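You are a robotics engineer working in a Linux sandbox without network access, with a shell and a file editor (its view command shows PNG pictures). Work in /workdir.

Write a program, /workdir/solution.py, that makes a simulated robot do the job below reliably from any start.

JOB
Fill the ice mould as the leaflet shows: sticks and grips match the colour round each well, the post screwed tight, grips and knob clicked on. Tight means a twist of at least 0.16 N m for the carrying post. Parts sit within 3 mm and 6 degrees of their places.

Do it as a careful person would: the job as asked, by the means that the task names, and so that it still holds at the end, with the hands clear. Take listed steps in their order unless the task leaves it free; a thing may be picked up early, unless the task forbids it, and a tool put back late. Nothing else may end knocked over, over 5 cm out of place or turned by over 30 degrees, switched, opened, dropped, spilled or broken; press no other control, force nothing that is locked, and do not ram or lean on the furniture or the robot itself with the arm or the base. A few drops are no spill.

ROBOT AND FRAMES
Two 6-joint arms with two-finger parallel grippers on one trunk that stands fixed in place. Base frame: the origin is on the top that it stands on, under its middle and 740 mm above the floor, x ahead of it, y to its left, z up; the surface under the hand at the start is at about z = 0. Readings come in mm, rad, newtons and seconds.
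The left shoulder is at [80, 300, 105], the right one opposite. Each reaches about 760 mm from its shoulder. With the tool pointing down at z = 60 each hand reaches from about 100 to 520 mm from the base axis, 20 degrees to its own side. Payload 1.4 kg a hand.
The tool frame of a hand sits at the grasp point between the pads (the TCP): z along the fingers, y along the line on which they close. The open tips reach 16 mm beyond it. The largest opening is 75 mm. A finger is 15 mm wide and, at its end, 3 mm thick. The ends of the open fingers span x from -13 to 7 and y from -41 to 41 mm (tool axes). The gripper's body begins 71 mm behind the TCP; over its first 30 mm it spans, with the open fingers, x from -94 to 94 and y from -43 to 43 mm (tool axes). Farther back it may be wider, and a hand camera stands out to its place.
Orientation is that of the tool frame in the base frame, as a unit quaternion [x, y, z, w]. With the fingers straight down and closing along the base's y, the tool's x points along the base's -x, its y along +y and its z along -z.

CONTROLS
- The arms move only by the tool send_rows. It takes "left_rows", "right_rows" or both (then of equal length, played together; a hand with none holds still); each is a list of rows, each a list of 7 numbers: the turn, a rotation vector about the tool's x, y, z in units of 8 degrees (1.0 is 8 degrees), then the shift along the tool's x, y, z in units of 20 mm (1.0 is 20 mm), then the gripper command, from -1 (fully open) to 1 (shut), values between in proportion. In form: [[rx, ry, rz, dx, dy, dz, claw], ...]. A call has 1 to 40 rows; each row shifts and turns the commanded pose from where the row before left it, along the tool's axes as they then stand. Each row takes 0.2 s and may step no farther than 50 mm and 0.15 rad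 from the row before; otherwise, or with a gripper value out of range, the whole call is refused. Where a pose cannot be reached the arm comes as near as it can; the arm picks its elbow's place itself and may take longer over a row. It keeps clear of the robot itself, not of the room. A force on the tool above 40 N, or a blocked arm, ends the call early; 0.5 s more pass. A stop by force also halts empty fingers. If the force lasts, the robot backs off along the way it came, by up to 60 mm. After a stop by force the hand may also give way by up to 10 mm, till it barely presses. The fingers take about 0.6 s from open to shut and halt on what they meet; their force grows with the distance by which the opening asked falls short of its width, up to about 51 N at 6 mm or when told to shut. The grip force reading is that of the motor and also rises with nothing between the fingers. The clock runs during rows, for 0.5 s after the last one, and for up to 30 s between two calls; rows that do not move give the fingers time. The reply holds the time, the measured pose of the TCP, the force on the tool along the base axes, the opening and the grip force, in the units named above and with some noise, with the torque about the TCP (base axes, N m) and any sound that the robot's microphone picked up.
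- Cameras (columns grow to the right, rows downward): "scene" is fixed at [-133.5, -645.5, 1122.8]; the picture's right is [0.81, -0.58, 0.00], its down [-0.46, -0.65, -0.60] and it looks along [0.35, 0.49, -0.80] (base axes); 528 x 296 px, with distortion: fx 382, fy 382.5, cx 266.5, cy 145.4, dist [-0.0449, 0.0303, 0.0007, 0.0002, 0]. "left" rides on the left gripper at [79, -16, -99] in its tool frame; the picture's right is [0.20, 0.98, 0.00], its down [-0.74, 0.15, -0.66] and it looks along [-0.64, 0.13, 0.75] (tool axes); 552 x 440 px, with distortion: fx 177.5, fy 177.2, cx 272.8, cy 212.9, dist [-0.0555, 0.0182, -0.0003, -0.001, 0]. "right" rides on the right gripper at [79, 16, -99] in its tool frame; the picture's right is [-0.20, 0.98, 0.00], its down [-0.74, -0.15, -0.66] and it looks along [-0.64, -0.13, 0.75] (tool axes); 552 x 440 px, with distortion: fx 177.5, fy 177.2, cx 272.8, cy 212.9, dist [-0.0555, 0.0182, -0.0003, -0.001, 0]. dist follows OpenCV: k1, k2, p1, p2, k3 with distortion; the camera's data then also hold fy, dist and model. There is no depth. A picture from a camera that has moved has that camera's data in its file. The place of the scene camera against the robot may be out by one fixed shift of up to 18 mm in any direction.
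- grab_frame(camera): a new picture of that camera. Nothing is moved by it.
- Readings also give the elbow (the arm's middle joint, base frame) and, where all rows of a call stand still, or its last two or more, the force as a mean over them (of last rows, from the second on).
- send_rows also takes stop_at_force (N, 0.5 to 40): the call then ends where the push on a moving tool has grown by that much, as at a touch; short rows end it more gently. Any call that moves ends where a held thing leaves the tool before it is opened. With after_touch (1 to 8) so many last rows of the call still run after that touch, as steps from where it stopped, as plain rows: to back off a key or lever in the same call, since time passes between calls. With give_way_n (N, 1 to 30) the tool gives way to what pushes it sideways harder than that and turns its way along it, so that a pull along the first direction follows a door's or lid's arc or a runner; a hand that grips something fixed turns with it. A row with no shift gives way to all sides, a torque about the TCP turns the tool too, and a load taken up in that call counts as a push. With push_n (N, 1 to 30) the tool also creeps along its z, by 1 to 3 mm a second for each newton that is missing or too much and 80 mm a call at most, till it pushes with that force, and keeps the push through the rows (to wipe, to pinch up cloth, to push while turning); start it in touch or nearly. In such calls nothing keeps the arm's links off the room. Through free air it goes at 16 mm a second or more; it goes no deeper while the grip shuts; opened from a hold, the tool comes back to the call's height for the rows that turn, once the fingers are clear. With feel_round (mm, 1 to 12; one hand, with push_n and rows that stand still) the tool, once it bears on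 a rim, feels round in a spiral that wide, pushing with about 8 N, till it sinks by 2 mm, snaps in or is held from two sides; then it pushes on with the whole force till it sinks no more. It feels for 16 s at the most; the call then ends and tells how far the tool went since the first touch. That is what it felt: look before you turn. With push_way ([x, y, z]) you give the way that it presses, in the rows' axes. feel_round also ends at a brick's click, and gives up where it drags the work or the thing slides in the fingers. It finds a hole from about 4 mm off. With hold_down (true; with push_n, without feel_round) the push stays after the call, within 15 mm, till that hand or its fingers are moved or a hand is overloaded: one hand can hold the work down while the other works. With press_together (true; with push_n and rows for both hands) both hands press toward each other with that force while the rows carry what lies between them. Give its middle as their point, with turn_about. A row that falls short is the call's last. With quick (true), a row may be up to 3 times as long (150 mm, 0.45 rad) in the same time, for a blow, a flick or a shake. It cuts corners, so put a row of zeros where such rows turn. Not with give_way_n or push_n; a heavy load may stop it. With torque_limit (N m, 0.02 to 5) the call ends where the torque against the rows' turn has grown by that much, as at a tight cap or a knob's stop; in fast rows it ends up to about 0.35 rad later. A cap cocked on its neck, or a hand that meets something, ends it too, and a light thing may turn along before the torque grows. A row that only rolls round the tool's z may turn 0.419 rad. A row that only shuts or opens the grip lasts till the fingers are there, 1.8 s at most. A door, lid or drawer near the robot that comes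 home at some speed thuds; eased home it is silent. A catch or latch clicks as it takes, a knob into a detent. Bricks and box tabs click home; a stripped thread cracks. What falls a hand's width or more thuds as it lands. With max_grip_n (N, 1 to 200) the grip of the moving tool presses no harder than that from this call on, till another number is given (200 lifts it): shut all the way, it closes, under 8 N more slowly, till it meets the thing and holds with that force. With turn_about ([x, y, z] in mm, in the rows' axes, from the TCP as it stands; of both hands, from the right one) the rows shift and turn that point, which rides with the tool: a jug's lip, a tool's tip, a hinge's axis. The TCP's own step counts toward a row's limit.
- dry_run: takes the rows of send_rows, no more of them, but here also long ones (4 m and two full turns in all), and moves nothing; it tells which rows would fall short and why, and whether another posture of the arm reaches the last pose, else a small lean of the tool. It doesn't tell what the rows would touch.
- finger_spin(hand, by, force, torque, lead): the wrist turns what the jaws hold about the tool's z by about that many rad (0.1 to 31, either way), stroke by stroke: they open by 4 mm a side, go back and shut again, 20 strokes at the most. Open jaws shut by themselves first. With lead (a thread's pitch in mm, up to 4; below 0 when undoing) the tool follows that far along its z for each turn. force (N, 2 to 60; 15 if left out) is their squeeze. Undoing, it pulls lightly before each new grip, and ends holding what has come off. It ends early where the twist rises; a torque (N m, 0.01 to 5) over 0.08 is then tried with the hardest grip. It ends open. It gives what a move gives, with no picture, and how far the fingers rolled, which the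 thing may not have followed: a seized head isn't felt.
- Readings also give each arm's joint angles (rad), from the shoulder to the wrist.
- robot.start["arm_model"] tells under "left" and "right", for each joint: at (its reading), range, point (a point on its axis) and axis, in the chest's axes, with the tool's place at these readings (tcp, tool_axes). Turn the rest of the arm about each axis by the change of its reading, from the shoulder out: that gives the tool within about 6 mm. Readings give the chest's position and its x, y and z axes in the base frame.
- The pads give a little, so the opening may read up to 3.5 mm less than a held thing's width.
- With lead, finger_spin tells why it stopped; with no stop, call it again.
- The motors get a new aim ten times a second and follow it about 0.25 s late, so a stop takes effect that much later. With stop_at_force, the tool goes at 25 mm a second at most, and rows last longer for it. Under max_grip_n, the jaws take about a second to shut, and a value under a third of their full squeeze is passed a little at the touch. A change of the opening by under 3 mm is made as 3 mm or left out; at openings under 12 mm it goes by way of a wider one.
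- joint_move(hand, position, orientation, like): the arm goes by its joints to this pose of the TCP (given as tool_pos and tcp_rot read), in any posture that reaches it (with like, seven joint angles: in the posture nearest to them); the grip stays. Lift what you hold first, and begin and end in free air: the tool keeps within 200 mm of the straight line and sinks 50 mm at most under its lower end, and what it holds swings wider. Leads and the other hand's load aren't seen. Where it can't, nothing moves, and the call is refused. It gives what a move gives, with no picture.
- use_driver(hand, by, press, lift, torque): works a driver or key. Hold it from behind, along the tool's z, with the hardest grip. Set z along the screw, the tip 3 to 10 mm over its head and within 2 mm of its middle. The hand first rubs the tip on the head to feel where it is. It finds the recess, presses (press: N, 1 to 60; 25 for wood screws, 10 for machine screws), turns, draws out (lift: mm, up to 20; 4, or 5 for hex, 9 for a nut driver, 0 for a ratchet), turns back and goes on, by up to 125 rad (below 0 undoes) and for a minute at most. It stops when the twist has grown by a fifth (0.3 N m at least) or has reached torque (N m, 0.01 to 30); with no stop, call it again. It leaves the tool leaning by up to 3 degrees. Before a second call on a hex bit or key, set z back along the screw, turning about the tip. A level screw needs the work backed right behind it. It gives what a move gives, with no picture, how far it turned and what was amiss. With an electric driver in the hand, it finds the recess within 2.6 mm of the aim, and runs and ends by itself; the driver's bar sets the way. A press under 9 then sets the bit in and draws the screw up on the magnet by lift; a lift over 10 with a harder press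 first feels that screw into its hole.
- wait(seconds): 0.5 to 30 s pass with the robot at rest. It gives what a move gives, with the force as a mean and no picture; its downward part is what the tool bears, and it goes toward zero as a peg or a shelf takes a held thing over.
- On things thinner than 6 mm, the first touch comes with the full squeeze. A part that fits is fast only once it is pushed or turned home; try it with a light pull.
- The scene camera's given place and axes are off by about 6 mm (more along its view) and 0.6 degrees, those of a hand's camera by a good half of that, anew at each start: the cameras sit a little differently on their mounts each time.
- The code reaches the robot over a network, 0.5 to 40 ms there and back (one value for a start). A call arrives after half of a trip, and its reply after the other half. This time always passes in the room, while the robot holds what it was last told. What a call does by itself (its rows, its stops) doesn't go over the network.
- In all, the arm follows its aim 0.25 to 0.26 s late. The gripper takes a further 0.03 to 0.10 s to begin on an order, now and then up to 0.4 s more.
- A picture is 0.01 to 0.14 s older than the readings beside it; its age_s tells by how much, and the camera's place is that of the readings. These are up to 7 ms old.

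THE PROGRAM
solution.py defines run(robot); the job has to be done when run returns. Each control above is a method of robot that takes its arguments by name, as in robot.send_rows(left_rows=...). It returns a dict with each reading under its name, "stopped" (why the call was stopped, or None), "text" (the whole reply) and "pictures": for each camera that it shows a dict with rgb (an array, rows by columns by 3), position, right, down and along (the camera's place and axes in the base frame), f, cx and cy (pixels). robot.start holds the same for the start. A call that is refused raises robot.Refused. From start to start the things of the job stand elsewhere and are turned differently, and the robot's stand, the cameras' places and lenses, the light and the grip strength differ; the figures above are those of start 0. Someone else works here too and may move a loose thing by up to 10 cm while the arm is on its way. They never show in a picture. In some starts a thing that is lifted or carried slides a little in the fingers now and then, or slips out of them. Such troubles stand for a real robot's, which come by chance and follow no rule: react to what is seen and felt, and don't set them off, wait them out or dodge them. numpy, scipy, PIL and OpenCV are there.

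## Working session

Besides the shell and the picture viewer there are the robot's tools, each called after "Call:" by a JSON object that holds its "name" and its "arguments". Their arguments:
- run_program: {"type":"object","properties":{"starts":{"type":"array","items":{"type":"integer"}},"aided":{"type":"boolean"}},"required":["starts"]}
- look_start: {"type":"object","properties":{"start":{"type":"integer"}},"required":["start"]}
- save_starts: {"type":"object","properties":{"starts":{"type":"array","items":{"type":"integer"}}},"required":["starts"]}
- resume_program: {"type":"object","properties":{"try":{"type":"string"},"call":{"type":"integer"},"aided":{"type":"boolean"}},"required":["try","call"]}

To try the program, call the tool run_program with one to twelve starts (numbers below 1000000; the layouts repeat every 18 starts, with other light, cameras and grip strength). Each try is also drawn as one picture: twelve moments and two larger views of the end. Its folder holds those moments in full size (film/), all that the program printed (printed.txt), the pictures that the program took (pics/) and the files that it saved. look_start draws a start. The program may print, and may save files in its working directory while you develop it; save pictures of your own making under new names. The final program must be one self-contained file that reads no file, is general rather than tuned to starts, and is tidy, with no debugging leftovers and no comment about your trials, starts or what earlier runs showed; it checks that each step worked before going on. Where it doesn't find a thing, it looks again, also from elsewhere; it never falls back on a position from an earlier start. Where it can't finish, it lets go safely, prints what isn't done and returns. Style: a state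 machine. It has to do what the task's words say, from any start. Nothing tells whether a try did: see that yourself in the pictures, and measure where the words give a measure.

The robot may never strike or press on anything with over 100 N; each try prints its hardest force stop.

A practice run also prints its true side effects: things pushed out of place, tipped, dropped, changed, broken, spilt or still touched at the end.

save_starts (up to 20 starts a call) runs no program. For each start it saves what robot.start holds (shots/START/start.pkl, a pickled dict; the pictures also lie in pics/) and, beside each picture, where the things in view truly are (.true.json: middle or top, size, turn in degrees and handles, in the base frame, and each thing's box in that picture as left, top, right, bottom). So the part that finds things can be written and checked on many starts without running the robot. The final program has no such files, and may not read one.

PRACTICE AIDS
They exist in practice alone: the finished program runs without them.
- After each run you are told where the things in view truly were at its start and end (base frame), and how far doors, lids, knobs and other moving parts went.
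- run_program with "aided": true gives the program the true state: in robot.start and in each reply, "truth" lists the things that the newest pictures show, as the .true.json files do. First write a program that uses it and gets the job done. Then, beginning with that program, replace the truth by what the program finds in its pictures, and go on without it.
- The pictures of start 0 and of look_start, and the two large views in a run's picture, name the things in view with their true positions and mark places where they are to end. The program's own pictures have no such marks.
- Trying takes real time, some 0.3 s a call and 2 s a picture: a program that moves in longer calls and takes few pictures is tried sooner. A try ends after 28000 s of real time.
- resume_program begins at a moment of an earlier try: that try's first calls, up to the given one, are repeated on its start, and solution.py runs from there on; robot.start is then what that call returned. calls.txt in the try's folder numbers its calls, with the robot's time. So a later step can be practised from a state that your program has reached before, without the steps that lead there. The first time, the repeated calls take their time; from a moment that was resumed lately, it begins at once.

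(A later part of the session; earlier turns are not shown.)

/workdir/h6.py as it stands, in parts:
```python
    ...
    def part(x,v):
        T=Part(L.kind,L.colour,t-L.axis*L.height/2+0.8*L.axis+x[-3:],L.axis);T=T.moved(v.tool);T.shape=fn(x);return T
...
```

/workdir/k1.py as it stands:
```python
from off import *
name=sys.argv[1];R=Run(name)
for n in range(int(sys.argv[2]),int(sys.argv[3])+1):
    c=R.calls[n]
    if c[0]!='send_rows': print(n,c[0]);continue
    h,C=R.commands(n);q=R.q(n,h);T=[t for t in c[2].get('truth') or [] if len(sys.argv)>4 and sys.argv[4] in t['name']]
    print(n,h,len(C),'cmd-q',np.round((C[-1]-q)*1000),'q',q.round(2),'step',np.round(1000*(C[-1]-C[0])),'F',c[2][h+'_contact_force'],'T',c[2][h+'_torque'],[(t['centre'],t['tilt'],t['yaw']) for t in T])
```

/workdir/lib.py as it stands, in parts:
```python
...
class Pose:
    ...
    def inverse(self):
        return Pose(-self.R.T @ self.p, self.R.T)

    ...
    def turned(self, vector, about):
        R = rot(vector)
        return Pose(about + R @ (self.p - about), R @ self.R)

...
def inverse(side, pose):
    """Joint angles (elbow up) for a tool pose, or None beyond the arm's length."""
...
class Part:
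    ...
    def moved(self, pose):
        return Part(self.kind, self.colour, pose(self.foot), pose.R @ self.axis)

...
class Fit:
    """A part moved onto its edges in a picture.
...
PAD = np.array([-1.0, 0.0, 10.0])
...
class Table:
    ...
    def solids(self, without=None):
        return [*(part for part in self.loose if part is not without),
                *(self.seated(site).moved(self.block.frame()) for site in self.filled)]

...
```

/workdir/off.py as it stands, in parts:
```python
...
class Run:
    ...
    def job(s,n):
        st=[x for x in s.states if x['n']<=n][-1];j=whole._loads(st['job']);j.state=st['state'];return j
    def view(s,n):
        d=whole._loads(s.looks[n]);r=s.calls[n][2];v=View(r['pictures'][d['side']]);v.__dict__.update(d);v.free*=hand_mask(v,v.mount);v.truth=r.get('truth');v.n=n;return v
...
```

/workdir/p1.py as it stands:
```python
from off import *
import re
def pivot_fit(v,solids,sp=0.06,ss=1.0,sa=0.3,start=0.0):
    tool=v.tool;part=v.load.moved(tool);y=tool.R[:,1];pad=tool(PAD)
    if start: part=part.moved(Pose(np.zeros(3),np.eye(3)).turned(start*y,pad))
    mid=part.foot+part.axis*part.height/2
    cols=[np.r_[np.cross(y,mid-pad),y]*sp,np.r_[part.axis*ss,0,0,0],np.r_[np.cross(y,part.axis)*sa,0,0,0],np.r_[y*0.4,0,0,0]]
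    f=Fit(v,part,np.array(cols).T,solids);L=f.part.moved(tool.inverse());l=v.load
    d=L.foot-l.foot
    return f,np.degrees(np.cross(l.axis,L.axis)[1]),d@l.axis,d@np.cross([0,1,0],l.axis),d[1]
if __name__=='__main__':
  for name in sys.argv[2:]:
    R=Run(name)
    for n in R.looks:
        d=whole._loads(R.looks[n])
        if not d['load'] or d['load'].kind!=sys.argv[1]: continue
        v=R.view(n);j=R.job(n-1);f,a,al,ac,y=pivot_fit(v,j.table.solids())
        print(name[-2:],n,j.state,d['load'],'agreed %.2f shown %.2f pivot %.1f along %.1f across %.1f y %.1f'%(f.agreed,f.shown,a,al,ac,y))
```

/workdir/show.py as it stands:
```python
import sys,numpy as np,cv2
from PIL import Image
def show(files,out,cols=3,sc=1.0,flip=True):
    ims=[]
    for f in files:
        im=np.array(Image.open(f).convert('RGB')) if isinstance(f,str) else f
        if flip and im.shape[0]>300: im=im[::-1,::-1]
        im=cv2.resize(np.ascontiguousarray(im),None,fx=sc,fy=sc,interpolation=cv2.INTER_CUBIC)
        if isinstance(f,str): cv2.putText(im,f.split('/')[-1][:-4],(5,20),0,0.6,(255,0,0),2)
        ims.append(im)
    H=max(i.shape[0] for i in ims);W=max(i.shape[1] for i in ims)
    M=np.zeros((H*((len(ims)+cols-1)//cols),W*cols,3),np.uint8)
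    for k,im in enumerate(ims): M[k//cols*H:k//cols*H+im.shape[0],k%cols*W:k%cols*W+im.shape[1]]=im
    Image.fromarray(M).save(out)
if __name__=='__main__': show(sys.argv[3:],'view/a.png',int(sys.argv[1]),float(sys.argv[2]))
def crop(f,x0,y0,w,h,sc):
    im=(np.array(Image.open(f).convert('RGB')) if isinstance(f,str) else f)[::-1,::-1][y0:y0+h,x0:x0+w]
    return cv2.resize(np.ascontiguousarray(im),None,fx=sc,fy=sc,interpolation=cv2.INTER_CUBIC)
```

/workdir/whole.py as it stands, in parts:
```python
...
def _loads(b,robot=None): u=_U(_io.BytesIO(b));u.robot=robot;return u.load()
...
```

```bash
cd /workdir && export OMP_NUM_THREADS=1; for k in stick post knob tube; do python3 p1.py $k 020_start28 020_start30 020_start24 > /tmp/p_$k.txt & if [ $k = post ]; then wait; fi; done; wait; cat /tmp/p_post.txt /tmp/p_knob.txt; head -50 /tmp/p_stick.txt; head -30 /tmp/p_tube.txt
```

```text
28 75 PICK post agreed 0.72 shown 0.31 pivot 2.3 along 0.2 across -3.4 y -0.3
28 78 ALIGN post agreed 0.76 shown 0.72 pivot 1.2 along -0.2 across -1.7 y 0.1
28 80 ALIGN post agreed 0.71 shown 0.71 pivot -0.7 along -0.8 across 1.1 y 0.3
28 82 ALIGN post agreed 0.78 shown 0.71 pivot -0.8 along -0.8 across 1.2 y 0.3
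28 84 ALIGN post agreed 0.77 shown 0.71 pivot -0.8 along -0.8 across 1.3 y 0.3
28 87 LOWER post agreed 0.73 shown 0.71 pivot -1.3 along -1.1 across 1.9 y 0.4
28 89 ALIGN post agreed 0.80 shown 0.71 pivot -0.7 along -1.0 across 1.1 y 0.4
28 91 ALIGN post agreed 0.75 shown 0.71 pivot -0.8 along -1.1 across 1.3 y 0.4
28 94 LOWER post agreed 0.62 shown 0.69 pivot 2.4 along -0.1 across -3.7 y -0.5
28 96 ALIGN post agreed 0.65 shown 0.70 pivot 1.7 along 0.5 across -2.6 y -0.7
28 98 ALIGN post agreed 0.66 shown 0.70 pivot 3.3 along -0.6 across -5.1 y -0.5
28 101 LOWER post agreed 0.60 shown 0.70 pivot 1.6 along 0.1 across -2.5 y -0.6
28 103 ALIGN post agreed 0.79 shown 0.74 pivot 3.3 along -0.4 across -5.3 y 0.5
28 105 ALIGN post agreed 0.77 shown 0.74 pivot 3.3 along -0.4 across -5.2 y 0.5
28 108 LOWER post agreed 0.81 shown 0.73 pivot 3.4 along -0.3 across -5.4 y 0.3
28 110 ALIGN post agreed 0.77 shown 0.73 pivot 1.5 along -0.2 across -2.3 y 0.1
28 112 ALIGN post agreed 0.80 shown 0.73 pivot 1.5 along -0.1 across -2.3 y 0.1
28 115 LOWER post agreed 0.78 shown 0.73 pivot 3.4 along -0.4 across -5.3 y 0.5
28 117 ALIGN post agreed 0.83 shown 0.74 pivot 3.4 along -0.4 across -5.4 y 0.5
28 119 ALIGN post agreed 0.75 shown 0.74 pivot 3.4 along -0.4 across -5.4 y 0.4
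28 122 LOWER post agreed 0.75 shown 0.73 pivot 3.3 along -0.3 across -5.3 y 0.3
28 127 ALIGN post agreed 0.83 shown 0.73 pivot 3.4 along -0.4 across -5.5 y 0.3
28 129 ALIGN post agreed 0.81 shown 0.73 pivot 3.4 along -0.4 across -5.4 y 0.4
28 131 ALIGN post agreed 0.79 shown 0.73 pivot 3.4 along -0.4 across -5.5 y 0.4
28 133 ALIGN post agreed 0.78 shown 0.73 pivot 3.5 along -0.4 across -5.6 y 0.4
28 136 LOWER post agreed 0.73 shown 0.74 pivot 3.0 along -0.3 across -4.7 y 0.5
28 138 ALIGN post agreed 0.80 shown 0.74 pivot 3.5 along -0.4 across -5.5 y 0.6
28 140 ALIGN post agreed 0.75 shown 0.74 pivot 3.5 along -0.4 across -5.5 y 0.5
28 143 LOWER post agreed 0.77 shown 0.73 pivot 3.4 along -0.3 across -5.4 y 0.3
28 145 ALIGN post agreed 0.78 shown 0.73 pivot 2.7 along -0.3 across -4.3 y 0.2
28 147 ALIGN post agreed 0.80 shown 0.73 pivot 3.4 along -0.3 across -5.4 y 0.3
28 149 ALIGN post agreed 0.80 shown 0.73 pivot 3.4 along -0.3 across -5.4 y 0.3
28 152 LOWER post agreed 0.80 shown 0.73 pivot 3.5 along -0.4 across -5.4 y 0.6
28 154 ALIGN post agreed 0.82 shown 0.74 pivot 3.5 along -0.4 across -5.6 y 0.5
28 156 ALIGN post agreed 0.74 shown 0.73 pivot 3.2 along -0.3 across -5.0 y 0.4
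28 159 LOWER post agreed 0.78 shown 0.73 pivot 3.4 along -0.3 across -5.4 y 0.3
28 161 ALIGN post agreed 0.78 shown 0.73 pivot 3.6 along -0.4 across -5.8 y 0.3
28 163 ALIGN post agreed 0.77 shown 0.73 pivot 2.2 along -0.2 across -3.4 y 0.2
28 166 LOWER post agreed 0.78 shown 0.74 pivot 3.5 along -0.4 across -5.5 y 0.5
28 168 ALIGN post agreed 0.82 shown 0.74 pivot 3.6 along -0.4 across -5.6 y 0.6
28 170 ALIGN post agreed 0.73 shown 0.73 pivot 3.1 along -0.3 across -5.0 y 0.4
28 173 LOWER post agreed 0.78 shown 0.73 pivot 3.6 along -0.3 across -5.7 y 0.4
28 178 ALIGN post agreed 0.81 shown 0.73 pivot 3.7 along -0.4 across -5.9 y 0.4
28 180 ALIGN post agreed 0.78 shown 0.73 pivot 3.6 along -0.4 across -5.6 y 0.3
28 182 ALIGN post agreed 0.81 shown 0.73 pivot 3.6 along -0.4 across -5.6 y 0.4
28 185 LOWER post agreed 0.79 shown 0.73 pivot 3.6 along -0.4 across -5.8 y 0.6
28 187 ALIGN post agreed 0.81 shown 0.74 pivot 3.6 along -0.4 across -5.7 y 0.6
28 189 ALIGN post agreed 0.73 shown 0.73 pivot 2.8 along -0.3 across -4.4 y 0.3
28 192 LOWER post agreed 0.78 shown 0.73 pivot 3.4 along -0.3 across -5.3 y 0.3
28 194 ALIGN post agreed 0.78 shown 0.73 pivot 1.9 along -0.2 across -3.0 y 0.0
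28 196 ALIGN post agreed 0.81 shown 0.73 pivot 3.7 along -0.4 across -5.8 y 0.3
28 199 LOWER post agreed 0.71 shown 0.73 pivot 2.0 along -0.2 across -3.2 y 0.3
28 201 ALIGN post agreed 0.81 shown 0.73 pivot 3.7 along -0.4 across -5.8 y 0.6
28 203 ALIGN post agreed 0.75 shown 0.74 pivot 3.7 along -0.4 across -5.8 y 0.5
28 206 LOWER post agreed 0.75 shown 0.73 pivot 3.6 along -0.4 across -5.7 y 0.4
28 208 ALIGN post agreed 0.80 shown 0.73 pivot 3.6 along -0.4 across -5.8 y 0.3
28 210 ALIGN post agreed 0.75 shown 0.73 pivot 2.2 along -0.2 across -3.5 y 0.2
28 213 LOWER post agreed 0.77 shown 0.73 pivot 2.5 along -0.3 across -3.9 y 0.3
28 215 ALIGN post agreed 0.79 shown 0.74 pivot 3.7 along -0.4 across -5.8 y 0.6
28 217 ALIGN post agreed 0.71 shown 0.73 pivot 0.9 along -0.2 across -1.4 y -0.0
28 220 LOWER post agreed 0.76 shown 0.73 pivot 3.8 along -0.4 across -6.0 y 0.4
28 225 ALIGN post agreed 0.79 shown 0.73 pivot 3.5 along -0.5 across -5.6 y 0.3
28 227 ALIGN post agreed 0.74 shown 0.73 pivot 2.2 along -0.3 across -3.4 y 0.1
28 230 LOWER post agreed 0.73 shown 0.74 pivot 3.3 along -0.4 across -5.2 y 0.5
28 232 ALIGN post agreed 0.82 shown 0.74 pivot 3.9 along -0.4 across -6.1 y 0.6
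28 234 ALIGN post agreed 0.75 shown 0.74 pivot 3.5 along -0.4 across -5.5 y 0.4
28 237 LOWER post agreed 0.74 shown 0.73 pivot 3.9 along -0.5 across -6.1 y 0.4
28 239 ALIGN post agreed 0.79 shown 0.74 pivot 2.0 along -0.2 across -3.1 y 0.0
28 241 ALIGN post agreed 0.78 shown 0.73 pivot 3.8 along -0.5 across -5.9 y 0.4
28 244 LOWER post agreed 0.79 shown 0.73 pivot 3.9 along -0.5 across -6.2 y 0.6
28 246 ALIGN post agreed 0.83 shown 0.74 pivot 3.8 along -0.5 across -6.0 y 0.6
28 248 ALIGN post agreed 0.72 shown 0.74 pivot 3.5 along -0.4 across -5.5 y 0.4
28 251 LOWER post agreed 0.66 shown 0.72 pivot 0.4 along -0.1 across -0.7 y 0.3
30 84 PICK post agreed 0.65 shown 0.30 pivot 1.5 along 0.0 across -2.3 y 0.3
30 87 ALIGN post agreed 0.66 shown 0.70 pivot -0.3 along 0.4 across 0.6 y 1.0
30 89 ALIGN post agreed 0.68 shown 0.70 pivot -0.3 along 0.4 across 0.5 y 0.7
30 92 LOWER post agreed 0.74 shown 0.70 pivot -0.9 along -0.3 across 1.3 y 0.6
30 94 ALIGN post agreed 0.70 shown 0.70 pivot -0.5 along -0.2 across 0.7 y 0.6
30 96 ALIGN post agreed 0.73 shown 0.70 pivot -0.7 along -0.2 across 1.0 y 0.6
30 98 ALIGN post agreed 0.77 shown 0.70 pivot -0.3 along -0.0 across 0.4 y 0.6
30 101 LOWER post agreed 0.72 shown 0.73 pivot 2.8 along -3.0 across -4.4 y -1.3
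30 103 ALIGN post agreed 0.74 shown 0.72 pivot 1.8 along -2.9 across -3.0 y -1.3
30 105 ALIGN post agreed 0.73 shown 0.72 pivot 2.0 along -3.0 across -3.4 y -1.2
30 108 LOWER post agreed 0.73 shown 0.73 pivot 2.5 along -3.1 across -4.0 y -1.2
30 110 ALIGN post agreed 0.79 shown 0.73 pivot 3.6 along -3.3 across -5.8 y -1.1
30 112 ALIGN post agreed 0.73 shown 0.72 pivot 3.1 along -3.2 across -4.9 y -1.1
30 114 ALIGN post agreed 0.82 shown 0.73 pivot 3.5 along -3.2 across -5.6 y -1.0
30 117 LOWER post agreed 0.73 shown 0.72 pivot 0.7 along -2.6 across -1.4 y -1.4
30 119 ALIGN post agreed 0.69 shown 0.72 pivot 0.5 along -2.5 across -1.0 y -1.5
30 121 ALIGN post agreed 0.72 shown 0.72 pivot 2.0 along -3.0 across -3.3 y -1.3
30 124 LOWER post agreed 0.75 shown 0.73 pivot 3.5 along -3.3 across -5.7 y -1.0
30 126 ALIGN post agreed 0.81 shown 0.73 pivot 3.6 along -3.3 across -5.8 y -1.1
30 128 ALIGN post agreed 0.82 shown 0.73 pivot 3.5 along -3.2 across -5.7 y -1.0
30 130 ALIGN post agreed 0.72 shown 0.73 pivot 3.0 along -3.2 across -4.8 y -1.1
30 133 LOWER post agreed 0.70 shown 0.72 pivot 2.1 along -3.0 across -3.5 y -1.2
30 138 ALIGN post agreed 0.75 shown 0.72 pivot 2.4 along -3.1 across -3.9 y -1.2
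30 140 ALIGN post agreed 0.75 shown 0.73 pivot 1.6 along -2.9 across -2.7 y -1.3
30 142 ALIGN post agreed 0.75 shown 0.73 pivot 1.6 along -2.9 across -2.8 y -1.4
30 145 LOWER post agreed 0.73 shown 0.73 pivot 3.2 along -3.3 across -5.1 y -1.1
30 147 ALIGN post agreed 0.83 shown 0.73 pivot 3.8 along -3.3 across -6.0 y -1.0
30 149 ALIGN post agreed 0.72 shown 0.72 pivot 0.4 along -2.4 across -0.9 y -1.5
30 151 ALIGN post agreed 0.76 shown 0.72 pivot 3.4 along -3.2 across -5.5 y -1.0
30 154 LOWER post agreed 0.74 shown 0.73 pivot 0.0 along -2.4 across -0.3 y -1.5
30 156 ALIGN post agreed 0.67 shown 0.73 pivot 0.9 along -2.7 across -1.6 y -1.5
30 158 ALIGN post agreed 0.74 shown 0.72 pivot 1.7 along -2.9 across -2.9 y -1.2
30 161 LOWER post agreed 0.74 shown 0.72 pivot 2.8 along -3.2 across -4.6 y -1.1
30 163 ALIGN post agreed 0.83 shown 0.73 pivot 3.9 along -3.3 across -6.2 y -1.0
30 165 ALIGN post agreed 0.83 shown 0.73 pivot 3.6 along -3.3 across -5.8 y -1.0
30 168 LOWER post agreed 0.69 shown 0.72 pivot -0.1 along -2.3 across -0.2 y -1.5
30 170 ALIGN post agreed 0.75 shown 0.73 pivot 1.6 along -2.9 across -2.6 y -1.4
30 172 ALIGN post agreed 0.70 shown 0.72 pivot 2.3 along -3.1 across -3.7 y -1.1
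30 174 ALIGN post agreed 0.74 shown 0.71 pivot 2.1 along -3.0 across -3.5 y -1.2
30 177 LOWER post agreed 0.69 shown 0.73 pivot 3.2 along -3.3 across -5.1 y -1.1
30 179 ALIGN post agreed 0.74 shown 0.73 pivot 3.4 along -3.3 across -5.5 y -1.2
30 181 ALIGN post agreed 0.81 shown 0.73 pivot 3.9 along -3.3 across -6.3 y -0.9
30 183 ALIGN post agreed 0.79 shown 0.73 pivot 3.9 along -3.4 across -6.2 y -0.9
30 186 LOWER post agreed 0.66 shown 0.72 pivot 1.7 along -3.0 across -2.9 y -1.2
30 191 ALIGN post agreed 0.73 shown 0.72 pivot 2.1 along -3.0 across -3.5 y -1.3
30 193 ALIGN post agreed 0.74 shown 0.72 pivot 1.9 along -3.0 across -3.1 y -1.2
30 195 ALIGN post agreed 0.74 shown 0.72 pivot 2.1 along -3.0 across -3.5 y -1.2
30 198 LOWER post agreed 0.74 shown 0.72 pivot 2.9 along -3.2 across -4.7 y -1.1
30 200 ALIGN post agreed 0.80 shown 0.73 pivot 3.8 along -3.4 across -6.1 y -1.1
30 202 ALIGN post agreed 0.70 shown 0.73 pivot -0.1 along -2.0 across -0.1 y -1.5
30 204 ALIGN post agreed 0.74 shown 0.72 pivot 3.4 along -3.3 across -5.5 y -1.0
30 207 LOWER post agreed 0.66 shown 0.72 pivot 0.3 along -2.5 across -0.7 y -1.3
30 209 ALIGN post agreed 0.69 shown 0.72 pivot 0.5 along -2.6 across -1.0 y -1.5
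30 211 ALIGN post agreed 0.74 shown 0.72 pivot 1.3 along -2.8 across -2.2 y -1.3
30 214 LOWER post agreed 0.73 shown 0.73 pivot 3.8 along -3.3 across -6.0 y -1.0
30 216 ALIGN post agreed 0.80 shown 0.73 pivot 3.9 along -3.4 across -6.3 y -1.1
30 218 ALIGN post agreed 0.77 shown 0.73 pivot 3.7 along -3.3 across -5.9 y -1.0
30 221 LOWER post agreed 0.63 shown 0.72 pivot 3.1 along -3.3 across -5.0 y -1.0
30 223 ALIGN post agreed 0.70 shown 0.72 pivot 0.5 along -2.6 across -1.0 y -1.4
30 225 ALIGN post agreed 0.73 shown 0.72 pivot 2.3 along -3.1 across -3.8 y -1.2
30 227 ALIGN post agreed 0.76 shown 0.72 pivot 1.9 along -3.0 across -3.1 y -1.2
30 230 LOWER post agreed 0.72 shown 0.73 pivot 1.3 along -3.0 across -2.3 y -1.4
30 232 ALIGN post agreed 0.82 shown 0.73 pivot 4.0 along -3.4 across -6.3 y -1.1
30 234 ALIGN post agreed 0.80 shown 0.73 pivot 4.0 along -3.4 across -6.3 y -0.9
30 236 ALIGN post agreed 0.73 shown 0.73 pivot 0.2 along -2.4 across -0.6 y -1.5
30 239 LOWER post agreed 0.68 shown 0.72 pivot 1.8 along -2.9 across -3.0 y -1.2
30 244 ALIGN post agreed 0.72 shown 0.72 pivot 1.8 along -2.9 across -3.1 y -1.2
30 246 ALIGN post agreed 0.73 shown 0.72 pivot 2.4 along -3.0 across -4.0 y -1.2
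30 248 ALIGN post agreed 0.75 shown 0.71 pivot 1.9 along -2.9 across -3.1 y -1.2
30 250 ALIGN post agreed 0.72 shown 0.71 pivot 2.2 along -3.1 across -3.7 y -1.2
30 253 LOWER post agreed 0.71 shown 0.73 pivot 0.8 along -2.6 across -1.4 y -1.5
30 255 ALIGN post agreed 0.80 shown 0.73 pivot 4.1 along -3.4 across -6.5 y -1.1
30 257 ALIGN post agreed 0.72 shown 0.73 pivot 0.8 along -2.7 across -1.4 y -1.5
30 259 ALIGN post agreed 0.70 shown 0.73 pivot 0.2 along -2.3 across -0.6 y -1.5
30 262 LOWER post agreed 0.69 shown 0.72 pivot 2.2 along -3.0 across -3.6 y -1.2
30 264 ALIGN post agreed 0.71 shown 0.72 pivot 1.1 along -2.7 across -2.0 y -1.4
30 266 ALIGN post agreed 0.72 shown 0.72 pivot 0.6 along -2.6 across -1.2 y -1.4
30 269 LOWER post agreed 0.72 shown 0.73 pivot 3.2 along -3.3 across -5.2 y -1.1
30 271 ALIGN post agreed 0.80 shown 0.73 pivot 4.1 along -3.4 across -6.6 y -1.0
30 273 ALIGN post agreed 0.72 shown 0.73 pivot 3.3 along -3.3 across -5.3 y -1.1
30 276 LOWER post agreed 0.67 shown 0.72 pivot 2.7 along -3.2 across -4.4 y -1.1
30 278 ALIGN post agreed 0.73 shown 0.72 pivot 0.1 along -2.3 across -0.5 y -1.5
30 280 ALIGN post agreed 0.72 shown 0.71 pivot 2.2 along -3.0 across -3.7 y -1.1
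30 282 ALIGN post agreed 0.76 shown 0.72 pivot 2.2 along -3.0 across -3.7 y -1.2
30 284 ALIGN post agreed 0.73 shown 0.72 pivot 2.5 along -3.1 across -4.0 y -1.2
30 287 LOWER post agreed 0.81 shown 0.73 pivot 4.2 along -3.5 across -6.7 y -1.0
30 289 ALIGN post agreed 0.74 shown 0.73 pivot 0.5 along -2.7 across -1.0 y -1.5
30 291 ALIGN post agreed 0.73 shown 0.72 pivot 3.7 along -3.3 across -5.8 y -1.0
30 293 ALIGN post agreed 0.81 shown 0.73 pivot 4.1 along -3.4 across -6.6 y -1.0
30 296 LOWER post agreed 0.67 shown 0.72 pivot 0.2 along -2.5 across -0.6 y -1.4
30 301 ALIGN post agreed 0.76 shown 0.72 pivot 3.2 along -3.2 across -5.2 y -1.2
30 303 ALIGN post agreed 0.72 shown 0.72 pivot 2.5 along -3.1 across -4.1 y -1.2
30 305 ALIGN post agreed 0.70 shown 0.72 pivot 2.4 along -3.1 across -4.0 y -1.2
30 307 ALIGN post agreed 0.73 shown 0.72 pivot 2.6 along -3.1 across -4.3 y -1.1
30 310 LOWER post agreed 0.69 shown 0.73 pivot 0.4 along -2.7 across -0.8 y -1.6
30 312 ALIGN post agreed 0.74 shown 0.73 pivot 3.7 along -3.4 across -5.9 y -1.2
30 314 ALIGN post agreed 0.75 shown 0.73 pivot 4.3 along -3.4 across -6.8 y -0.9
30 316 ALIGN post agreed 0.75 shown 0.73 pivot 4.3 along -3.4 across -6.9 y -0.9
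30 318 ALIGN post agreed 0.80 shown 0.73 pivot 4.3 along -3.4 across -6.9 y -0.9
30 321 LOWER post agreed 0.65 shown 0.72 pivot 0.4 along -2.5 across -0.8 y -1.4
30 323 ALIGN post agreed 0.72 shown 0.73 pivot 0.2 along -2.3 across -0.6 y -1.6
30 325 ALIGN post agreed 0.71 shown 0.73 pivot 1.8 along -3.0 across -3.0 y -1.2
30 328 LOWER post agreed 0.70 shown 0.72 pivot 0.6 along -2.7 across -1.1 y -1.6
30 330 ALIGN post agreed 0.81 shown 0.73 pivot 4.3 along -3.4 across -6.9 y -1.1
30 332 ALIGN post agreed 0.75 shown 0.73 pivot 4.3 along -3.4 across -6.8 y -1.0
30 334 ALIGN post agreed 0.73 shown 0.72 pivot 3.0 along -3.2 across -4.9 y -1.2
30 337 LOWER post agreed 0.66 shown 0.72 pivot 3.4 along -3.3 across -5.5 y -1.1
30 339 ALIGN post agreed 0.70 shown 0.72 pivot 0.7 along -2.7 across -1.3 y -1.5
30 341 ALIGN post agreed 0.72 shown 0.72 pivot 2.4 along -3.1 across -4.0 y -1.2
30 344 LOWER post agreed 0.68 shown 0.73 pivot 3.2 along -3.3 across -5.2 y -1.2
30 346 ALIGN post agreed 0.72 shown 0.73 pivot 0.5 along -2.7 across -1.0 y -1.6
30 348 ALIGN post agreed 0.74 shown 0.73 pivot 3.9 along -3.3 across -6.3 y -1.0
30 351 LOWER post agreed 0.66 shown 0.72 pivot 3.1 along -3.2 across -4.9 y -1.1
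30 356 ALIGN post agreed 0.72 shown 0.72 pivot 3.5 along -3.3 across -5.6 y -1.0
30 358 ALIGN post agreed 0.72 shown 0.72 pivot 0.6 along -2.7 across -1.1 y -1.4
30 360 ALIGN post agreed 0.66 shown 0.73 pivot 1.6 along -2.9 across -2.8 y -1.3
30 363 LOWER post agreed 0.69 shown 0.73 pivot 3.2 along -3.3 across -5.2 y -1.2
30 365 ALIGN post agreed 0.83 shown 0.73 pivot 4.4 along -3.5 across -7.0 y -1.0
30 367 ALIGN post agreed 0.73 shown 0.73 pivot 2.5 along -3.1 across -4.1 y -1.2
30 369 ALIGN post agreed 0.78 shown 0.73 pivot 4.4 along -3.5 across -7.0 y -1.0
30 372 LOWER post agreed 0.64 shown 0.72 pivot 3.7 along -3.3 across -5.9 y -1.0
30 374 ALIGN post agreed 0.73 shown 0.73 pivot 0.3 along -2.6 across -0.8 y -1.5
30 376 ALIGN post agreed 0.71 shown 0.72 pivot 2.0 along -3.1 across -3.4 y -1.2
30 379 LOWER post agreed 0.69 shown 0.73 pivot 3.2 along -3.3 across -5.1 y -1.2
30 381 ALIGN post agreed 0.82 shown 0.73 pivot 4.4 along -3.5 across -7.0 y -1.0
30 383 ALIGN post agreed 0.77 shown 0.73 pivot 0.6 along -2.7 across -1.1 y -1.5
30 385 ALIGN post agreed 0.77 shown 0.73 pivot 4.1 along -3.4 across -6.6 y -1.1
30 388 LOWER post agreed 0.66 shown 0.72 pivot 1.8 along -3.0 across -3.1 y -1.3
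30 390 ALIGN post agreed 0.73 shown 0.73 pivot 0.6 along -2.7 across -1.2 y -1.5
30 392 ALIGN post agreed 0.74 shown 0.72 pivot 1.9 along -3.1 across -3.2 y -1.2
30 394 ALIGN post agreed 0.75 shown 0.71 pivot 2.4 along -3.1 across -3.9 y -1.2
30 396 ALIGN post agreed 0.67 shown 0.73 pivot 1.8 along -3.0 across -3.0 y -1.2
30 399 LOWER post agreed 0.74 shown 0.73 pivot 4.3 along -3.5 across -6.8 y -1.1
30 401 ALIGN post agreed 0.71 shown 0.73 pivot 3.4 along -3.4 across -5.4 y -1.2
30 403 ALIGN post agreed 0.77 shown 0.73 pivot 3.9 along -3.4 across -6.2 y -1.0
30 405 ALIGN post agreed 0.74 shown 0.73 pivot 3.9 along -3.3 across -6.3 y -1.1
30 408 LOWER post agreed 0.67 shown 0.73 pivot 3.9 along -3.4 across -6.2 y -1.0
30 413 ALIGN post agreed 0.72 shown 0.73 pivot 3.5 along -3.3 across -5.6 y -1.2
30 415 ALIGN post agreed 0.72 shown 0.72 pivot 1.4 along -2.9 across -2.4 y -1.3
30 417 ALIGN post agreed 0.70 shown 0.73 pivot 1.2 along -2.8 across -2.1 y -1.4
30 420 LOWER post agreed 0.71 shown 0.74 pivot 3.8 along -3.4 across -6.0 y -1.2
30 422 ALIGN post agreed 0.72 shown 0.73 pivot 1.0 along -2.8 across -1.7 y -1.6
30 424 ALIGN post agreed 0.71 shown 0.73 pivot 3.6 along -3.3 across -5.7 y -1.1
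30 426 ALIGN post agreed 0.77 shown 0.73 pivot 4.4 along -3.4 across -7.0 y -1.0
30 429 LOWER post agreed 0.69 shown 0.73 pivot 3.3 along -3.3 across -5.3 y -1.1
30 431 ALIGN post agreed 0.70 shown 0.73 pivot 1.5 along -2.9 across -2.5 y -1.5
30 433 ALIGN post agreed 0.69 shown 0.73 pivot 1.9 along -3.0 across -3.1 y -1.3
30 436 LOWER post agreed 0.69 shown 0.73 pivot 2.6 along -3.2 across -4.3 y -1.4
30 438 ALIGN post agreed 0.70 shown 0.73 pivot 1.4 along -2.9 across -2.4 y -1.5
30 440 ALIGN post agreed 0.73 shown 0.73 pivot 4.4 along -3.4 across -7.0 y -1.0
30 442 ALIGN post agreed 0.80 shown 0.73 pivot 4.7 along -3.5 across -7.5 y -1.0
30 445 LOWER post agreed 0.68 shown 0.72 pivot 2.4 along -3.2 across -3.9 y -1.2
30 447 ALIGN post agreed 0.72 shown 0.73 pivot 3.1 along -3.2 across -5.0 y -1.3
30 449 ALIGN post agreed 0.74 shown 0.73 pivot 2.1 along -3.1 across -3.5 y -1.3
30 452 LOWER post agreed 0.70 shown 0.73 pivot 4.0 along -3.4 across -6.4 y -1.2
30 454 ALIGN post agreed 0.78 shown 0.74 pivot 4.3 along -3.4 across -6.8 y -1.1
30 456 ALIGN post agreed 0.78 shown 0.73 pivot 4.8 along -3.5 across -7.6 y -0.9
30 458 ALIGN post agreed 0.82 shown 0.73 pivot 4.7 along -3.5 across -7.5 y -1.0
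30 461 LOWER post agreed 0.64 shown 0.73 pivot 3.8 along -3.4 across -6.1 y -1.0
24 78 PICK post agreed 0.70 shown 0.34 pivot 3.1 along -0.3 across -4.7 y -0.2
24 81 ALIGN post agreed 0.81 shown 0.70 pivot 0.0 along -0.0 across 0.1 y 0.0
24 83 ALIGN post agreed 0.72 shown 0.71 pivot -0.1 along 0.2 across 0.3 y 0.0
24 85 ALIGN post agreed 0.76 shown 0.72 pivot -0.1 along -0.0 across 0.2 y -0.0
24 88 LOWER post agreed 0.72 shown 0.70 pivot 0.4 along 0.1 across -0.5 y 0.2
24 565 PICK knob agreed 1.00 shown 0.61 pivot 0.1 along -0.4 across -0.1 y -0.4
24 568 ALIGN knob agreed 0.78 shown 0.62 pivot 0.5 along 0.1 across -0.3 y -0.2
24 570 ALIGN knob agreed 0.80 shown 0.60 pivot 0.1 along 0.1 across -0.1 y -0.2
24 572 LOWER knob agreed 0.73 shown 0.44 pivot -0.2 along 0.0 across 0.1 y -0.2
24 289 PICK orange stick agreed 1.00 shown 0.32 pivot 0.4 along -0.4 across -0.5 y -0.2
24 292 ALIGN orange stick agreed 0.86 shown 0.56 pivot -0.2 along -1.0 across 0.2 y 0.6
24 294 ALIGN orange stick agreed 0.83 shown 0.39 pivot -3.1 along 0.4 across 2.9 y 0.2
24 296 ALIGN orange stick agreed 0.84 shown 0.37 pivot -3.1 along 0.4 across 2.9 y 0.2
24 309 PICK green stick agreed 0.97 shown 0.27 pivot -3.3 along 0.5 across 3.1 y 0.2
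24 312 ALIGN green stick agreed 0.82 shown 0.60 pivot 0.1 along -0.1 across -0.1 y 0.0
24 314 ALIGN green stick agreed 0.83 shown 0.59 pivot 0.2 along -0.2 across -0.1 y -0.1
24 327 PICK purple stick agreed 0.88 shown 0.26 pivot -6.9 along -0.2 across 6.3 y 0.3
24 330 ALIGN purple stick agreed 0.88 shown 0.60 pivot 0.3 along 0.5 across -0.2 y 0.1
24 332 ALIGN purple stick agreed 0.88 shown 0.60 pivot 0.3 along 0.4 across -0.2 y 0.1
24 334 ALIGN purple stick agreed 0.88 shown 0.60 pivot 0.3 along 0.5 across -0.2 y 0.1
24 347 PICK purple stick agreed 0.94 shown 0.27 pivot -7.6 along -0.0 across 6.9 y 0.5
24 350 ALIGN purple stick agreed 0.80 shown 0.61 pivot 0.7 along 0.5 across -0.6 y 0.1
24 352 ALIGN purple stick agreed 0.88 shown 0.61 pivot 0.7 along 0.5 across -0.6 y 0.0
24 365 PICK green stick agreed 1.00 shown 0.33 pivot -4.0 along 1.3 across 3.9 y 0.2
24 368 ALIGN green stick agreed 0.85 shown 0.63 pivot -0.0 along 0.3 across 0.0 y -0.0
24 370 ALIGN green stick agreed 0.77 shown 0.63 pivot 0.1 along 0.1 across -0.0 y -0.0
24 372 ALIGN green stick agreed 0.78 shown 0.62 pivot -0.2 along -0.5 across 0.1 y 0.1
24 385 PICK orange stick agreed 0.94 shown 0.39 pivot -5.0 along -0.1 across 4.7 y 0.9
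24 388 ALIGN orange stick agreed 0.87 shown 0.63 pivot -0.5 along -0.5 across 0.6 y 0.1
24 390 ALIGN orange stick agreed 0.86 shown 0.64 pivot -0.4 along -0.6 across 0.5 y 0.1
24 168 PICK tube agreed 0.89 shown 0.47 pivot -0.6 along 0.1 across 0.4 y 0.0
24 171 ALIGN tube agreed 0.75 shown 0.38 pivot -0.5 along 0.3 across 0.2 y 0.2
24 173 ALIGN tube agreed 0.72 shown 0.13 pivot 0.4 along -0.1 across -0.3 y -0.0
24 175 ALIGN tube agreed 0.74 shown 0.26 pivot 0.0 along -0.1 across -0.0 y 0.1
24 193 PICK tube agreed 1.00 shown 0.42 pivot -0.2 along -0.2 across 0.3 y 0.1
24 196 ALIGN tube agreed 0.81 shown 0.61 pivot 0.3 along 0.1 across -0.5 y 0.3
24 198 ALIGN tube agreed 0.85 shown 0.60 pivot 0.1 along 0.2 across -0.3 y 0.2
24 212 PICK tube agreed 0.84 shown 0.47 pivot 0.3 along -0.3 across -0.2 y -0.1
24 215 ALIGN tube agreed 0.82 shown 0.42 pivot 0.3 along 0.0 across -0.3 y 0.0
24 217 ALIGN tube agreed 0.86 shown 0.36 pivot 0.1 along 0.1 across -0.3 y 0.1
24 219 ALIGN tube agreed 0.83 shown 0.36 pivot 0.4 along -0.1 across -0.4 y 0.2
24 222 ALIGN tube agreed 0.87 shown 0.39 pivot 0.2 along -0.2 across -0.1 y 0.2
24 224 ALIGN tube agreed 0.80 shown 0.30 pivot 0.1 along 0.1 across -0.2 y 0.1
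24 236 PICK tube agreed 0.98 shown 0.37 pivot -0.3 along 0.1 across 0.1 y 0.2
24 239 ALIGN tube agreed 0.76 shown 0.60 pivot 0.4 along 0.1 across -0.3 y 0.1
24 241 ALIGN tube agreed 0.83 shown 0.60 pivot 0.1 along -0.1 across -0.0 y 0.0
24 243 ALIGN tube agreed 0.84 shown 0.60 pivot 0.1 along -0.1 across 0.0 y 0.1
24 255 PICK tube agreed 0.96 shown 0.36 pivot 0.6 along 0.1 across -0.4 y 0.4
24 258 ALIGN tube agreed 0.82 shown 0.61 pivot 0.8 along 0.0 across -0.4 y -0.5
24 260 ALIGN tube agreed 0.80 shown 0.61 pivot 0.4 along 0.2 across -0.3 y -0.4
24 272 PICK tube agreed 0.84 shown 0.51 pivot 0.2 along 0.2 across -0.3 y 0.2
24 275 ALIGN tube agreed 0.75 shown 0.62 pivot 0.6 along -0.2 across -0.4 y -0.2
24 277 ALIGN tube agreed 0.75 shown 0.62 pivot 0.4 along -0.2 across -0.2 y -0.1
```

```bash
cd /workdir && export OMP_NUM_THREADS=1; cat > p2.py <<'E'
from off import *
import os
def fits(v,solids):
    tool,load=v.tool,v.load;part=load.moved(tool);y=tool.R[:,1];pad=tool(PAD);mid=part.foot+part.axis*part.height/2
    ax=np.array([np.cross(y,part.axis),y,part.axis]).T
    sp=np.vstack([ax*[0.6,0.4,1.2],np.zeros((3,3))]);stay=Fit(v,part,sp,solids)
    sp2=np.column_stack([np.vstack([ax*[0.3,0.4,1.0],np.zeros((3,3))]),np.r_[np.cross(y,mid-pad),y]*0.05])
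    out=[]
    for a in (0,0.06,-0.06):
        f=Fit(v,part.moved(Pose(np.zeros(3),np.eye(3)).turned(a*y,pad)),sp2,solids);L=f.part.moved(tool.inverse())
        out.append((f.agreed,f.shown,np.degrees(np.cross(load.axis,L.axis)[1]),(L.foot-load.foot)@np.cross([0,1,0],load.axis)))
    L=stay.part.moved(tool.inverse())
    return stay.agreed,stay.shown,(L.foot-load.foot)@np.cross([0,1,0],load.axis),out
rows=[]
for name in sys.argv[2:]:
    R=Run(name);touched=False;cnt=0
    sts=[(x['n'],x['state']) for x in R.states]
    for n in R.looks:
        d=whole._loads(R.looks[n])
        if not d['load']: continue
        prev=[s for k,s in sts if k<n];k=len(prev)-1-prev[::-1].index('PICK');since=prev[k:]
        if since.count('LOWER')>2 or len(since)>12: continue
        v=R.view(n);j=R.job(n-1)
        rows.append((name,n,d['load'].kind,since[-1],'LOWER' in since,*fits(v,j.table.solids())))
pickle.dump(rows,open(sys.argv[1],'wb'))
E
ls runs | grep '^020' | tr '\n' ' '; A=($(ls runs | grep '^020' | grep -v png)); (python3 p2.py /tmp/pa.pkl ${A[@]:0:6} & python3 p2.py /tmp/pb.pkl ${A[@]:6:6}; wait)
python3 - <<'E'
import pickle,numpy as np
R=pickle.load(open('/tmp/pa.pkl','rb'))+pickle.load(open('/tmp/pb.pkl','rb'))
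for kind in('post','tube','stick','grip','knob'):
  for touched in(False,True):
    r=[x for x in R if x[2]==kind and x[4]==touched]
    if not r: continue
    sa=np.array([x[5] for x in r]);b=np.array([max(x[8]) for x in r]);s0=np.array([x[8][0] for x in r])
    line='%s touched=%d n=%d stay %.2f'%(kind,touched,len(r),np.median(sa))
    for nm,B,m in(('any',b,(b[:,0]>.75)&(b[:,1]>.45)),('+.05',b,(b[:,0]>.75)&(b[:,1]>.45)&(b[:,0]>sa+.05)),('+.1',b,(b[:,0]>.75)&(b[:,1]>.45)&(b[:,0]>sa+.1))):
        line+=' | %s %d: |d| p50 %.1f p90 %.1f max %.1f'%(nm,m.sum(),*(np.percentile(abs(B[m,3]),[50,90,100]) if m.any() else (0,0,0)))
    print(line)
E
```

```text
020_start20 020_start22 020_start24 020_start25 020_start26 020_start27 020_start28 020_start30 020_start32 020_start33 020_start34 020_start35 post touched=0 n=44 stay 0.72 | any 17: |d| p50 0.3 p90 1.2 max 1.3 | +.05 0: |d| p50 0.0 p90 0.0 max 0.0 | +.1 0: |d| p50 0.0 p90 0.0 max 0.0
post touched=1 n=23 stay 0.73 | any 12: |d| p50 1.3 p90 1.8 max 4.9 | +.05 4: |d| p50 1.5 p90 3.9 max 4.9 | +.1 0: |d| p50 0.0 p90 0.0 max 0.0
tube touched=0 n=222 stay 0.78 | any 85: |d| p50 0.3 p90 0.6 max 1.8 | +.05 7: |d| p50 0.6 p90 1.5 max 1.8 | +.1 1: |d| p50 1.8 p90 1.8 max 1.8
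tube touched=1 n=49 stay 0.83 | any 27: |d| p50 0.2 p90 0.6 max 1.1 | +.05 0: |d| p50 0.0 p90 0.0 max 0.0 | +.1 0: |d| p50 0.0 p90 0.0 max 0.0
stick touched=0 n=212 stay 0.85 | any 151: |d| p50 0.2 p90 0.6 max 4.2 | +.05 5: |d| p50 1.3 p90 2.2 max 2.8 | +.1 3: |d| p50 1.3 p90 2.5 max 2.8
grip touched=0 n=222 stay 0.95 | any 211: |d| p50 0.5 p90 0.9 max 2.0 | +.05 2: |d| p50 0.8 p90 0.9 max 0.9 | +.1 0: |d| p50 0.0 p90 0.0 max 0.0
grip touched=1 n=188 stay 0.94 | any 164: |d| p50 0.6 p90 2.4 max 6.7 | +.05 16: |d| p50 2.6 p90 6.6 max 6.7 | +.1 6: |d| p50 6.4 p90 6.7 max 6.7
knob touched=0 n=28 stay 0.77 | any 17: |d| p50 0.3 p90 0.4 max 0.8 | +.05 1: |d| p50 0.2 p90 0.2 max 0.2 | +.1 0: |d| p50 0.0 p90 0.0 max 0.0
knob touched=1 n=8 stay 0.79 | any 1: |d| p50 0.4 p90 0.4 max 0.4 | +.05 0: |d| p50 0.0 p90 0.0 max 0.0 | +.1 0: |d| p50 0.0 p90 0.0 max 0.0
```

```bash
cd /workdir && grep -l "left the fingers\|leaves\|left the tool\|thud" runs/*/log.txt; grep -h -B6 -A1 "left the fingers\|left the tool\|thud" runs/019*/log.txt runs/02*/log.txt | cut -c1-260 | head -70; grep -c "load moved along -[3-9]\|load moved along -1[0-9]" runs/02[01]*/log.txt | tr '\n' ' '
```

```text
runs/019_start0/log.txt
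runs/019_start1/log.txt
runs/019_start4/log.txt
      fit[drop_gone] green stick shown 1.00 agreed 0.33 moved [ 0.18 -0.1   0.11]
      fit[drop_gone] purple stick shown 0.49 agreed 0.37 moved [ 7.61 -1.9   0.34]
SURVEY: not found: purple stick, green stick
#319 t=504 RECOVER 
      #320 follow* err [ 0.68  0.04 -0.66] rot 2 F [-7.5 -3.5 -7.6] T [ 0.01 -0.11 -0.01] gap 24.4
#320 t=508 SURVEY 
   #321 send_rows: None ['heard: thud']
      purple stick [456.7  253.49   2.8 ]
--
      purple grip [ 193.37 -259.08    2.87]
      green grip [ 189.   -334.08    2.91]
#60 t=115 PICK right post at [ 371.21 -290.43    4.48] -> Site(kind='post', well=None) merit 19 lean 14
      fit[pick] post shown 1.00 agreed 0.85 moved [0.16 0.26 0.88]
      fit[pick] post shown 1.00 agreed 0.71 moved [ 2.11 -0.6   0.34]
      #65 jaws (0,) gap 26.9 moved [ 0.04  0.06 -0.22] F [-1.  -1.9  5.2] T [0.07 0.09 0.1 ]
   #66 send_rows: stopped in row 5 (right hand): the held thing left the tool; the commanded pose is now the measured one ['stopped in row 5 (right hand): the held thing left the tool; the commanded pose is now the measured one']
PICK: the right arm was held up: stopped in row 5 (right hand): the held thing left the tool; the commanded pose is now the measured one
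#66 t=124 RECOVER 
--
      post [ 426.13 -340.4     5.05]
      knob [ 424.94 -437.02    3.71]
#47 t=83 PICK right post at [ 426.13 -340.4     5.05] -> Site(kind='post', well=None) merit 19 lean 22
      fit[pick] post shown 1.00 agreed 0.82 moved [-1.   -0.68  0.7 ]
      fit[pick] post shown 1.00 agreed 0.73 moved [ 1.59 -0.44  0.34]
      #52 jaws (0,) gap 26.8 moved [-0.05 -0.32 -0.24] F [-0.2  0.   5.5] T [ 0.    0.15 -0.04]
   #53 send_rows: stopped in row 5 (right hand): the held thing left the tool; the commanded pose is now the measured one ['stopped in row 5 (right hand): the held thing left the tool; the commanded pose is now the measured one']
PICK: the right arm was held up: stopped in row 5 (right hand): the held thing left the tool; the commanded pose is now the measured one
#53 t=92 RECOVER 
runs/020_start20/log.txt:0 runs/020_start22/log.txt:0 runs/020_start24/log.txt:0 runs/020_start25/log.txt:1 runs/020_start26/log.txt:0 runs/020_start27/log.txt:0 runs/020_start28/log.txt:1 runs/020_start30/log.txt:0 runs/020_start32/log.txt:0 runs/020_start33/log.txt:0 runs/020_start34/log.txt:0 runs/020_start35/log.txt:0 runs/021_start0/log.txt:0 runs/021_start1/log.txt:1 runs/021_start11/log.txt:0 runs/021_start12/log.txt:1 runs/021_start14/log.txt:1 runs/021_start16/log.txt:0 runs/021_start17/log.txt:0 runs/021_start2/log.txt:0 runs/021_start3/log.txt:4 runs/021_start5/log.txt:1 runs/021_start7/log.txt:4 runs/021_start9/log.txt:1 
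```

```bash
cd /workdir && for f in runs/02[01]*/log.txt; do awk -v f=$(echo $f | cut -d/ -f2) '/^#[0-9]+ t=/{st=$3; if($3=="PICK"){what=$5" "$6; np++}} /load moved along/{ if ($4<-2.5||$4>2.5) print f, "pick#"np, what, st, $4,$6,$8}' $f; done | head -40; sed -n '/^#47 /,/^#75 /p' runs/019_start4/log.txt | cut -c1-200 | head -40; python3 k1.py 019_start4 52 54 post | cut -c150-330;  python3 k1.py 019_start1 65 67 post | cut -c150-330
```

```text
020_start25 pick#13 green stick ALIGN -4.6 1.2 0.3
020_start28 pick#1 post at LOWER -3.9 -0.3 -0.9
021_start1 pick#4 orange stick ALIGN -16.5 -0.1 -0.3
021_start12 pick#8 orange grip LOWER -3.0 0.9 -0.4
021_start14 pick#5 purple stick PICK -3.9 2.6 -0.3
021_start3 pick#7 purple grip LOWER -3.2 0.3 0.8
021_start3 pick#7 purple grip LOWER 3.7 -0.0 0.0
021_start3 pick#7 purple grip LOWER -6.2 0.0 0.7
021_start3 pick#7 purple grip LOWER 6.6 0.3 0.5
021_start3 pick#7 purple grip LOWER -5.1 0.2 -0.1
021_start3 pick#7 purple grip LOWER -3.4 0.0 0.2
021_start5 pick#8 purple grip LOWER -2.7 -0.5 -0.7
021_start5 pick#8 purple grip LOWER -3.8 0.1 -0.4
021_start7 pick#5 purple stick PICK -4.5 1.9 0.5
021_start7 pick#5 purple stick ALIGN -6.5 -0.5 0.3
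021_start7 pick#5 purple stick ALIGN 6.3 0.8 0.1
021_start7 pick#5 purple stick ALIGN -7.1 -0.0 0.0
021_start7 pick#5 purple stick ALIGN 6.3 0.8 0.1
021_start7 pick#7 purple grip LOWER 4.5 0.1 -0.3
021_start7 pick#7 purple grip LOWER -11.1 -0.1 0.7
021_start9 pick#6 purple stick PICK -4.6 0.8 0.3
#47 t=83 PICK right post at [ 426.13 -340.4     5.05] -> Site(kind='post', well=None) merit 19 lean 22
      fit[pick] post shown 1.00 agreed 0.82 moved [-1.   -0.68  0.7 ]
      fit[pick] post shown 1.00 agreed 0.73 moved [ 1.59 -0.44  0.34]
      #52 jaws (0,) gap 26.8 moved [-0.05 -0.32 -0.24] F [-0.2  0.   5.5] T [ 0.    0.15 -0.04]
   #53 send_rows: stopped in row 5 (right hand): the held thing left the tool; the commanded pose is now the measured one ['stopped in row 5 (right hand): the held thing left the tool; the commanded p
PICK: the right arm was held up: stopped in row 5 (right hand): the held thing left the tool; the commanded pose is now the measured one
#53 t=92 RECOVER 
      #54 follow* err [ 0.49  0.1  -1.67] rot 0 F [-7.8  0.8 -6.7] T [-0.03 -0.13 -0.02] gap 0.0
      #56 jaws (40,) gap 40.0 moved [-0.   -0.16  0.  ] F [-1.6  1.  -0.5] T [ 0.04 -0.03 -0.02]
#56 t=95 SURVEY 
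      purple stick [441.98 162.21   3.43]
      purple stick [382.22 166.73   4.03]
      green stick [446.39 236.82   4.72]
      green stick [374.98  92.99   4.57]
      orange stick [434.68  88.3    4.18]
      orange stick [389.31 241.8    4.25]
      tube [301.82  97.34   3.27]
      tube [313.51 247.24   3.84]
      tube [307.14 172.07   4.9 ]
      tube [242.16 101.9    2.96]
      tube [252.81 251.84   6.33]
      tube [247.47 177.26   4.88]
      purple grip [ 248.69 -309.3     3.88]
      purple grip [ 303.67 -463.82    3.44]
      green grip [ 306.25 -387.31    4.05]
      green grip [ 245.94 -385.34    3.72]
      orange grip [ 309.04 -311.52    4.2 ]
      orange grip [ 243.14 -461.81    3.04]
      knob [ 424.94 -437.02    3.71]
      post [ 426.78 -341.35    4.79]
#60 t=100 PICK right post at [ 426.78 -341.35    4.79] -> Site(kind='post', well=None) merit 18 lean 14
      fit[pick] post shown 1.00 agreed 0.80 moved [-1.85  0.48  0.49]
      fit[pick] post shown 1.00 agreed 0.75 moved [ 0.72 -0.57  0.46]
      fit[pick] post shown 1.00 agreed 0.70 moved [ 0.79 -0.05 -0.08]
      #67 jaws (0,) gap 26.8 moved [ 0.09  0.01 -0.28] F [6.9 0.2 7. ] T [0.07 0.17 0.01]
      #68 follow* err [-1.15  0.27  0.48] rot 3 F [-11.    1.4  -6.6] T [-0.02 -0.11 -0.03] gap 26.8
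      fit[fit] post shown 0.69 agreed 0.79 moved [ 0.17 -0.11 -0.2 ]
      load [18.96  0.28 96.55] [-0.24 -0.01 -0.97]
#69 t=110 CARRY 
#70 t=113 ALIGN 
.04] [([439.0, -337.0, 61.0], 0, -92.0)]
] T [0.01, 0.0, 0.0] [([438.0, -337.0, 61.0], 0, -85.0)]
8, -6.7] T [-0.03, -0.13, -0.02] [([439.0, -337.0, 61.0], 0, -85.0)]
([351.0, -287.0, 61.0], 0, -93.0)]
.0, 0.02, 0.04] [([354.0, -287.0, 75.0], 1, -99.0)]
04] [([301.0, -273.0, 34.0], 82, -104.0)]
```

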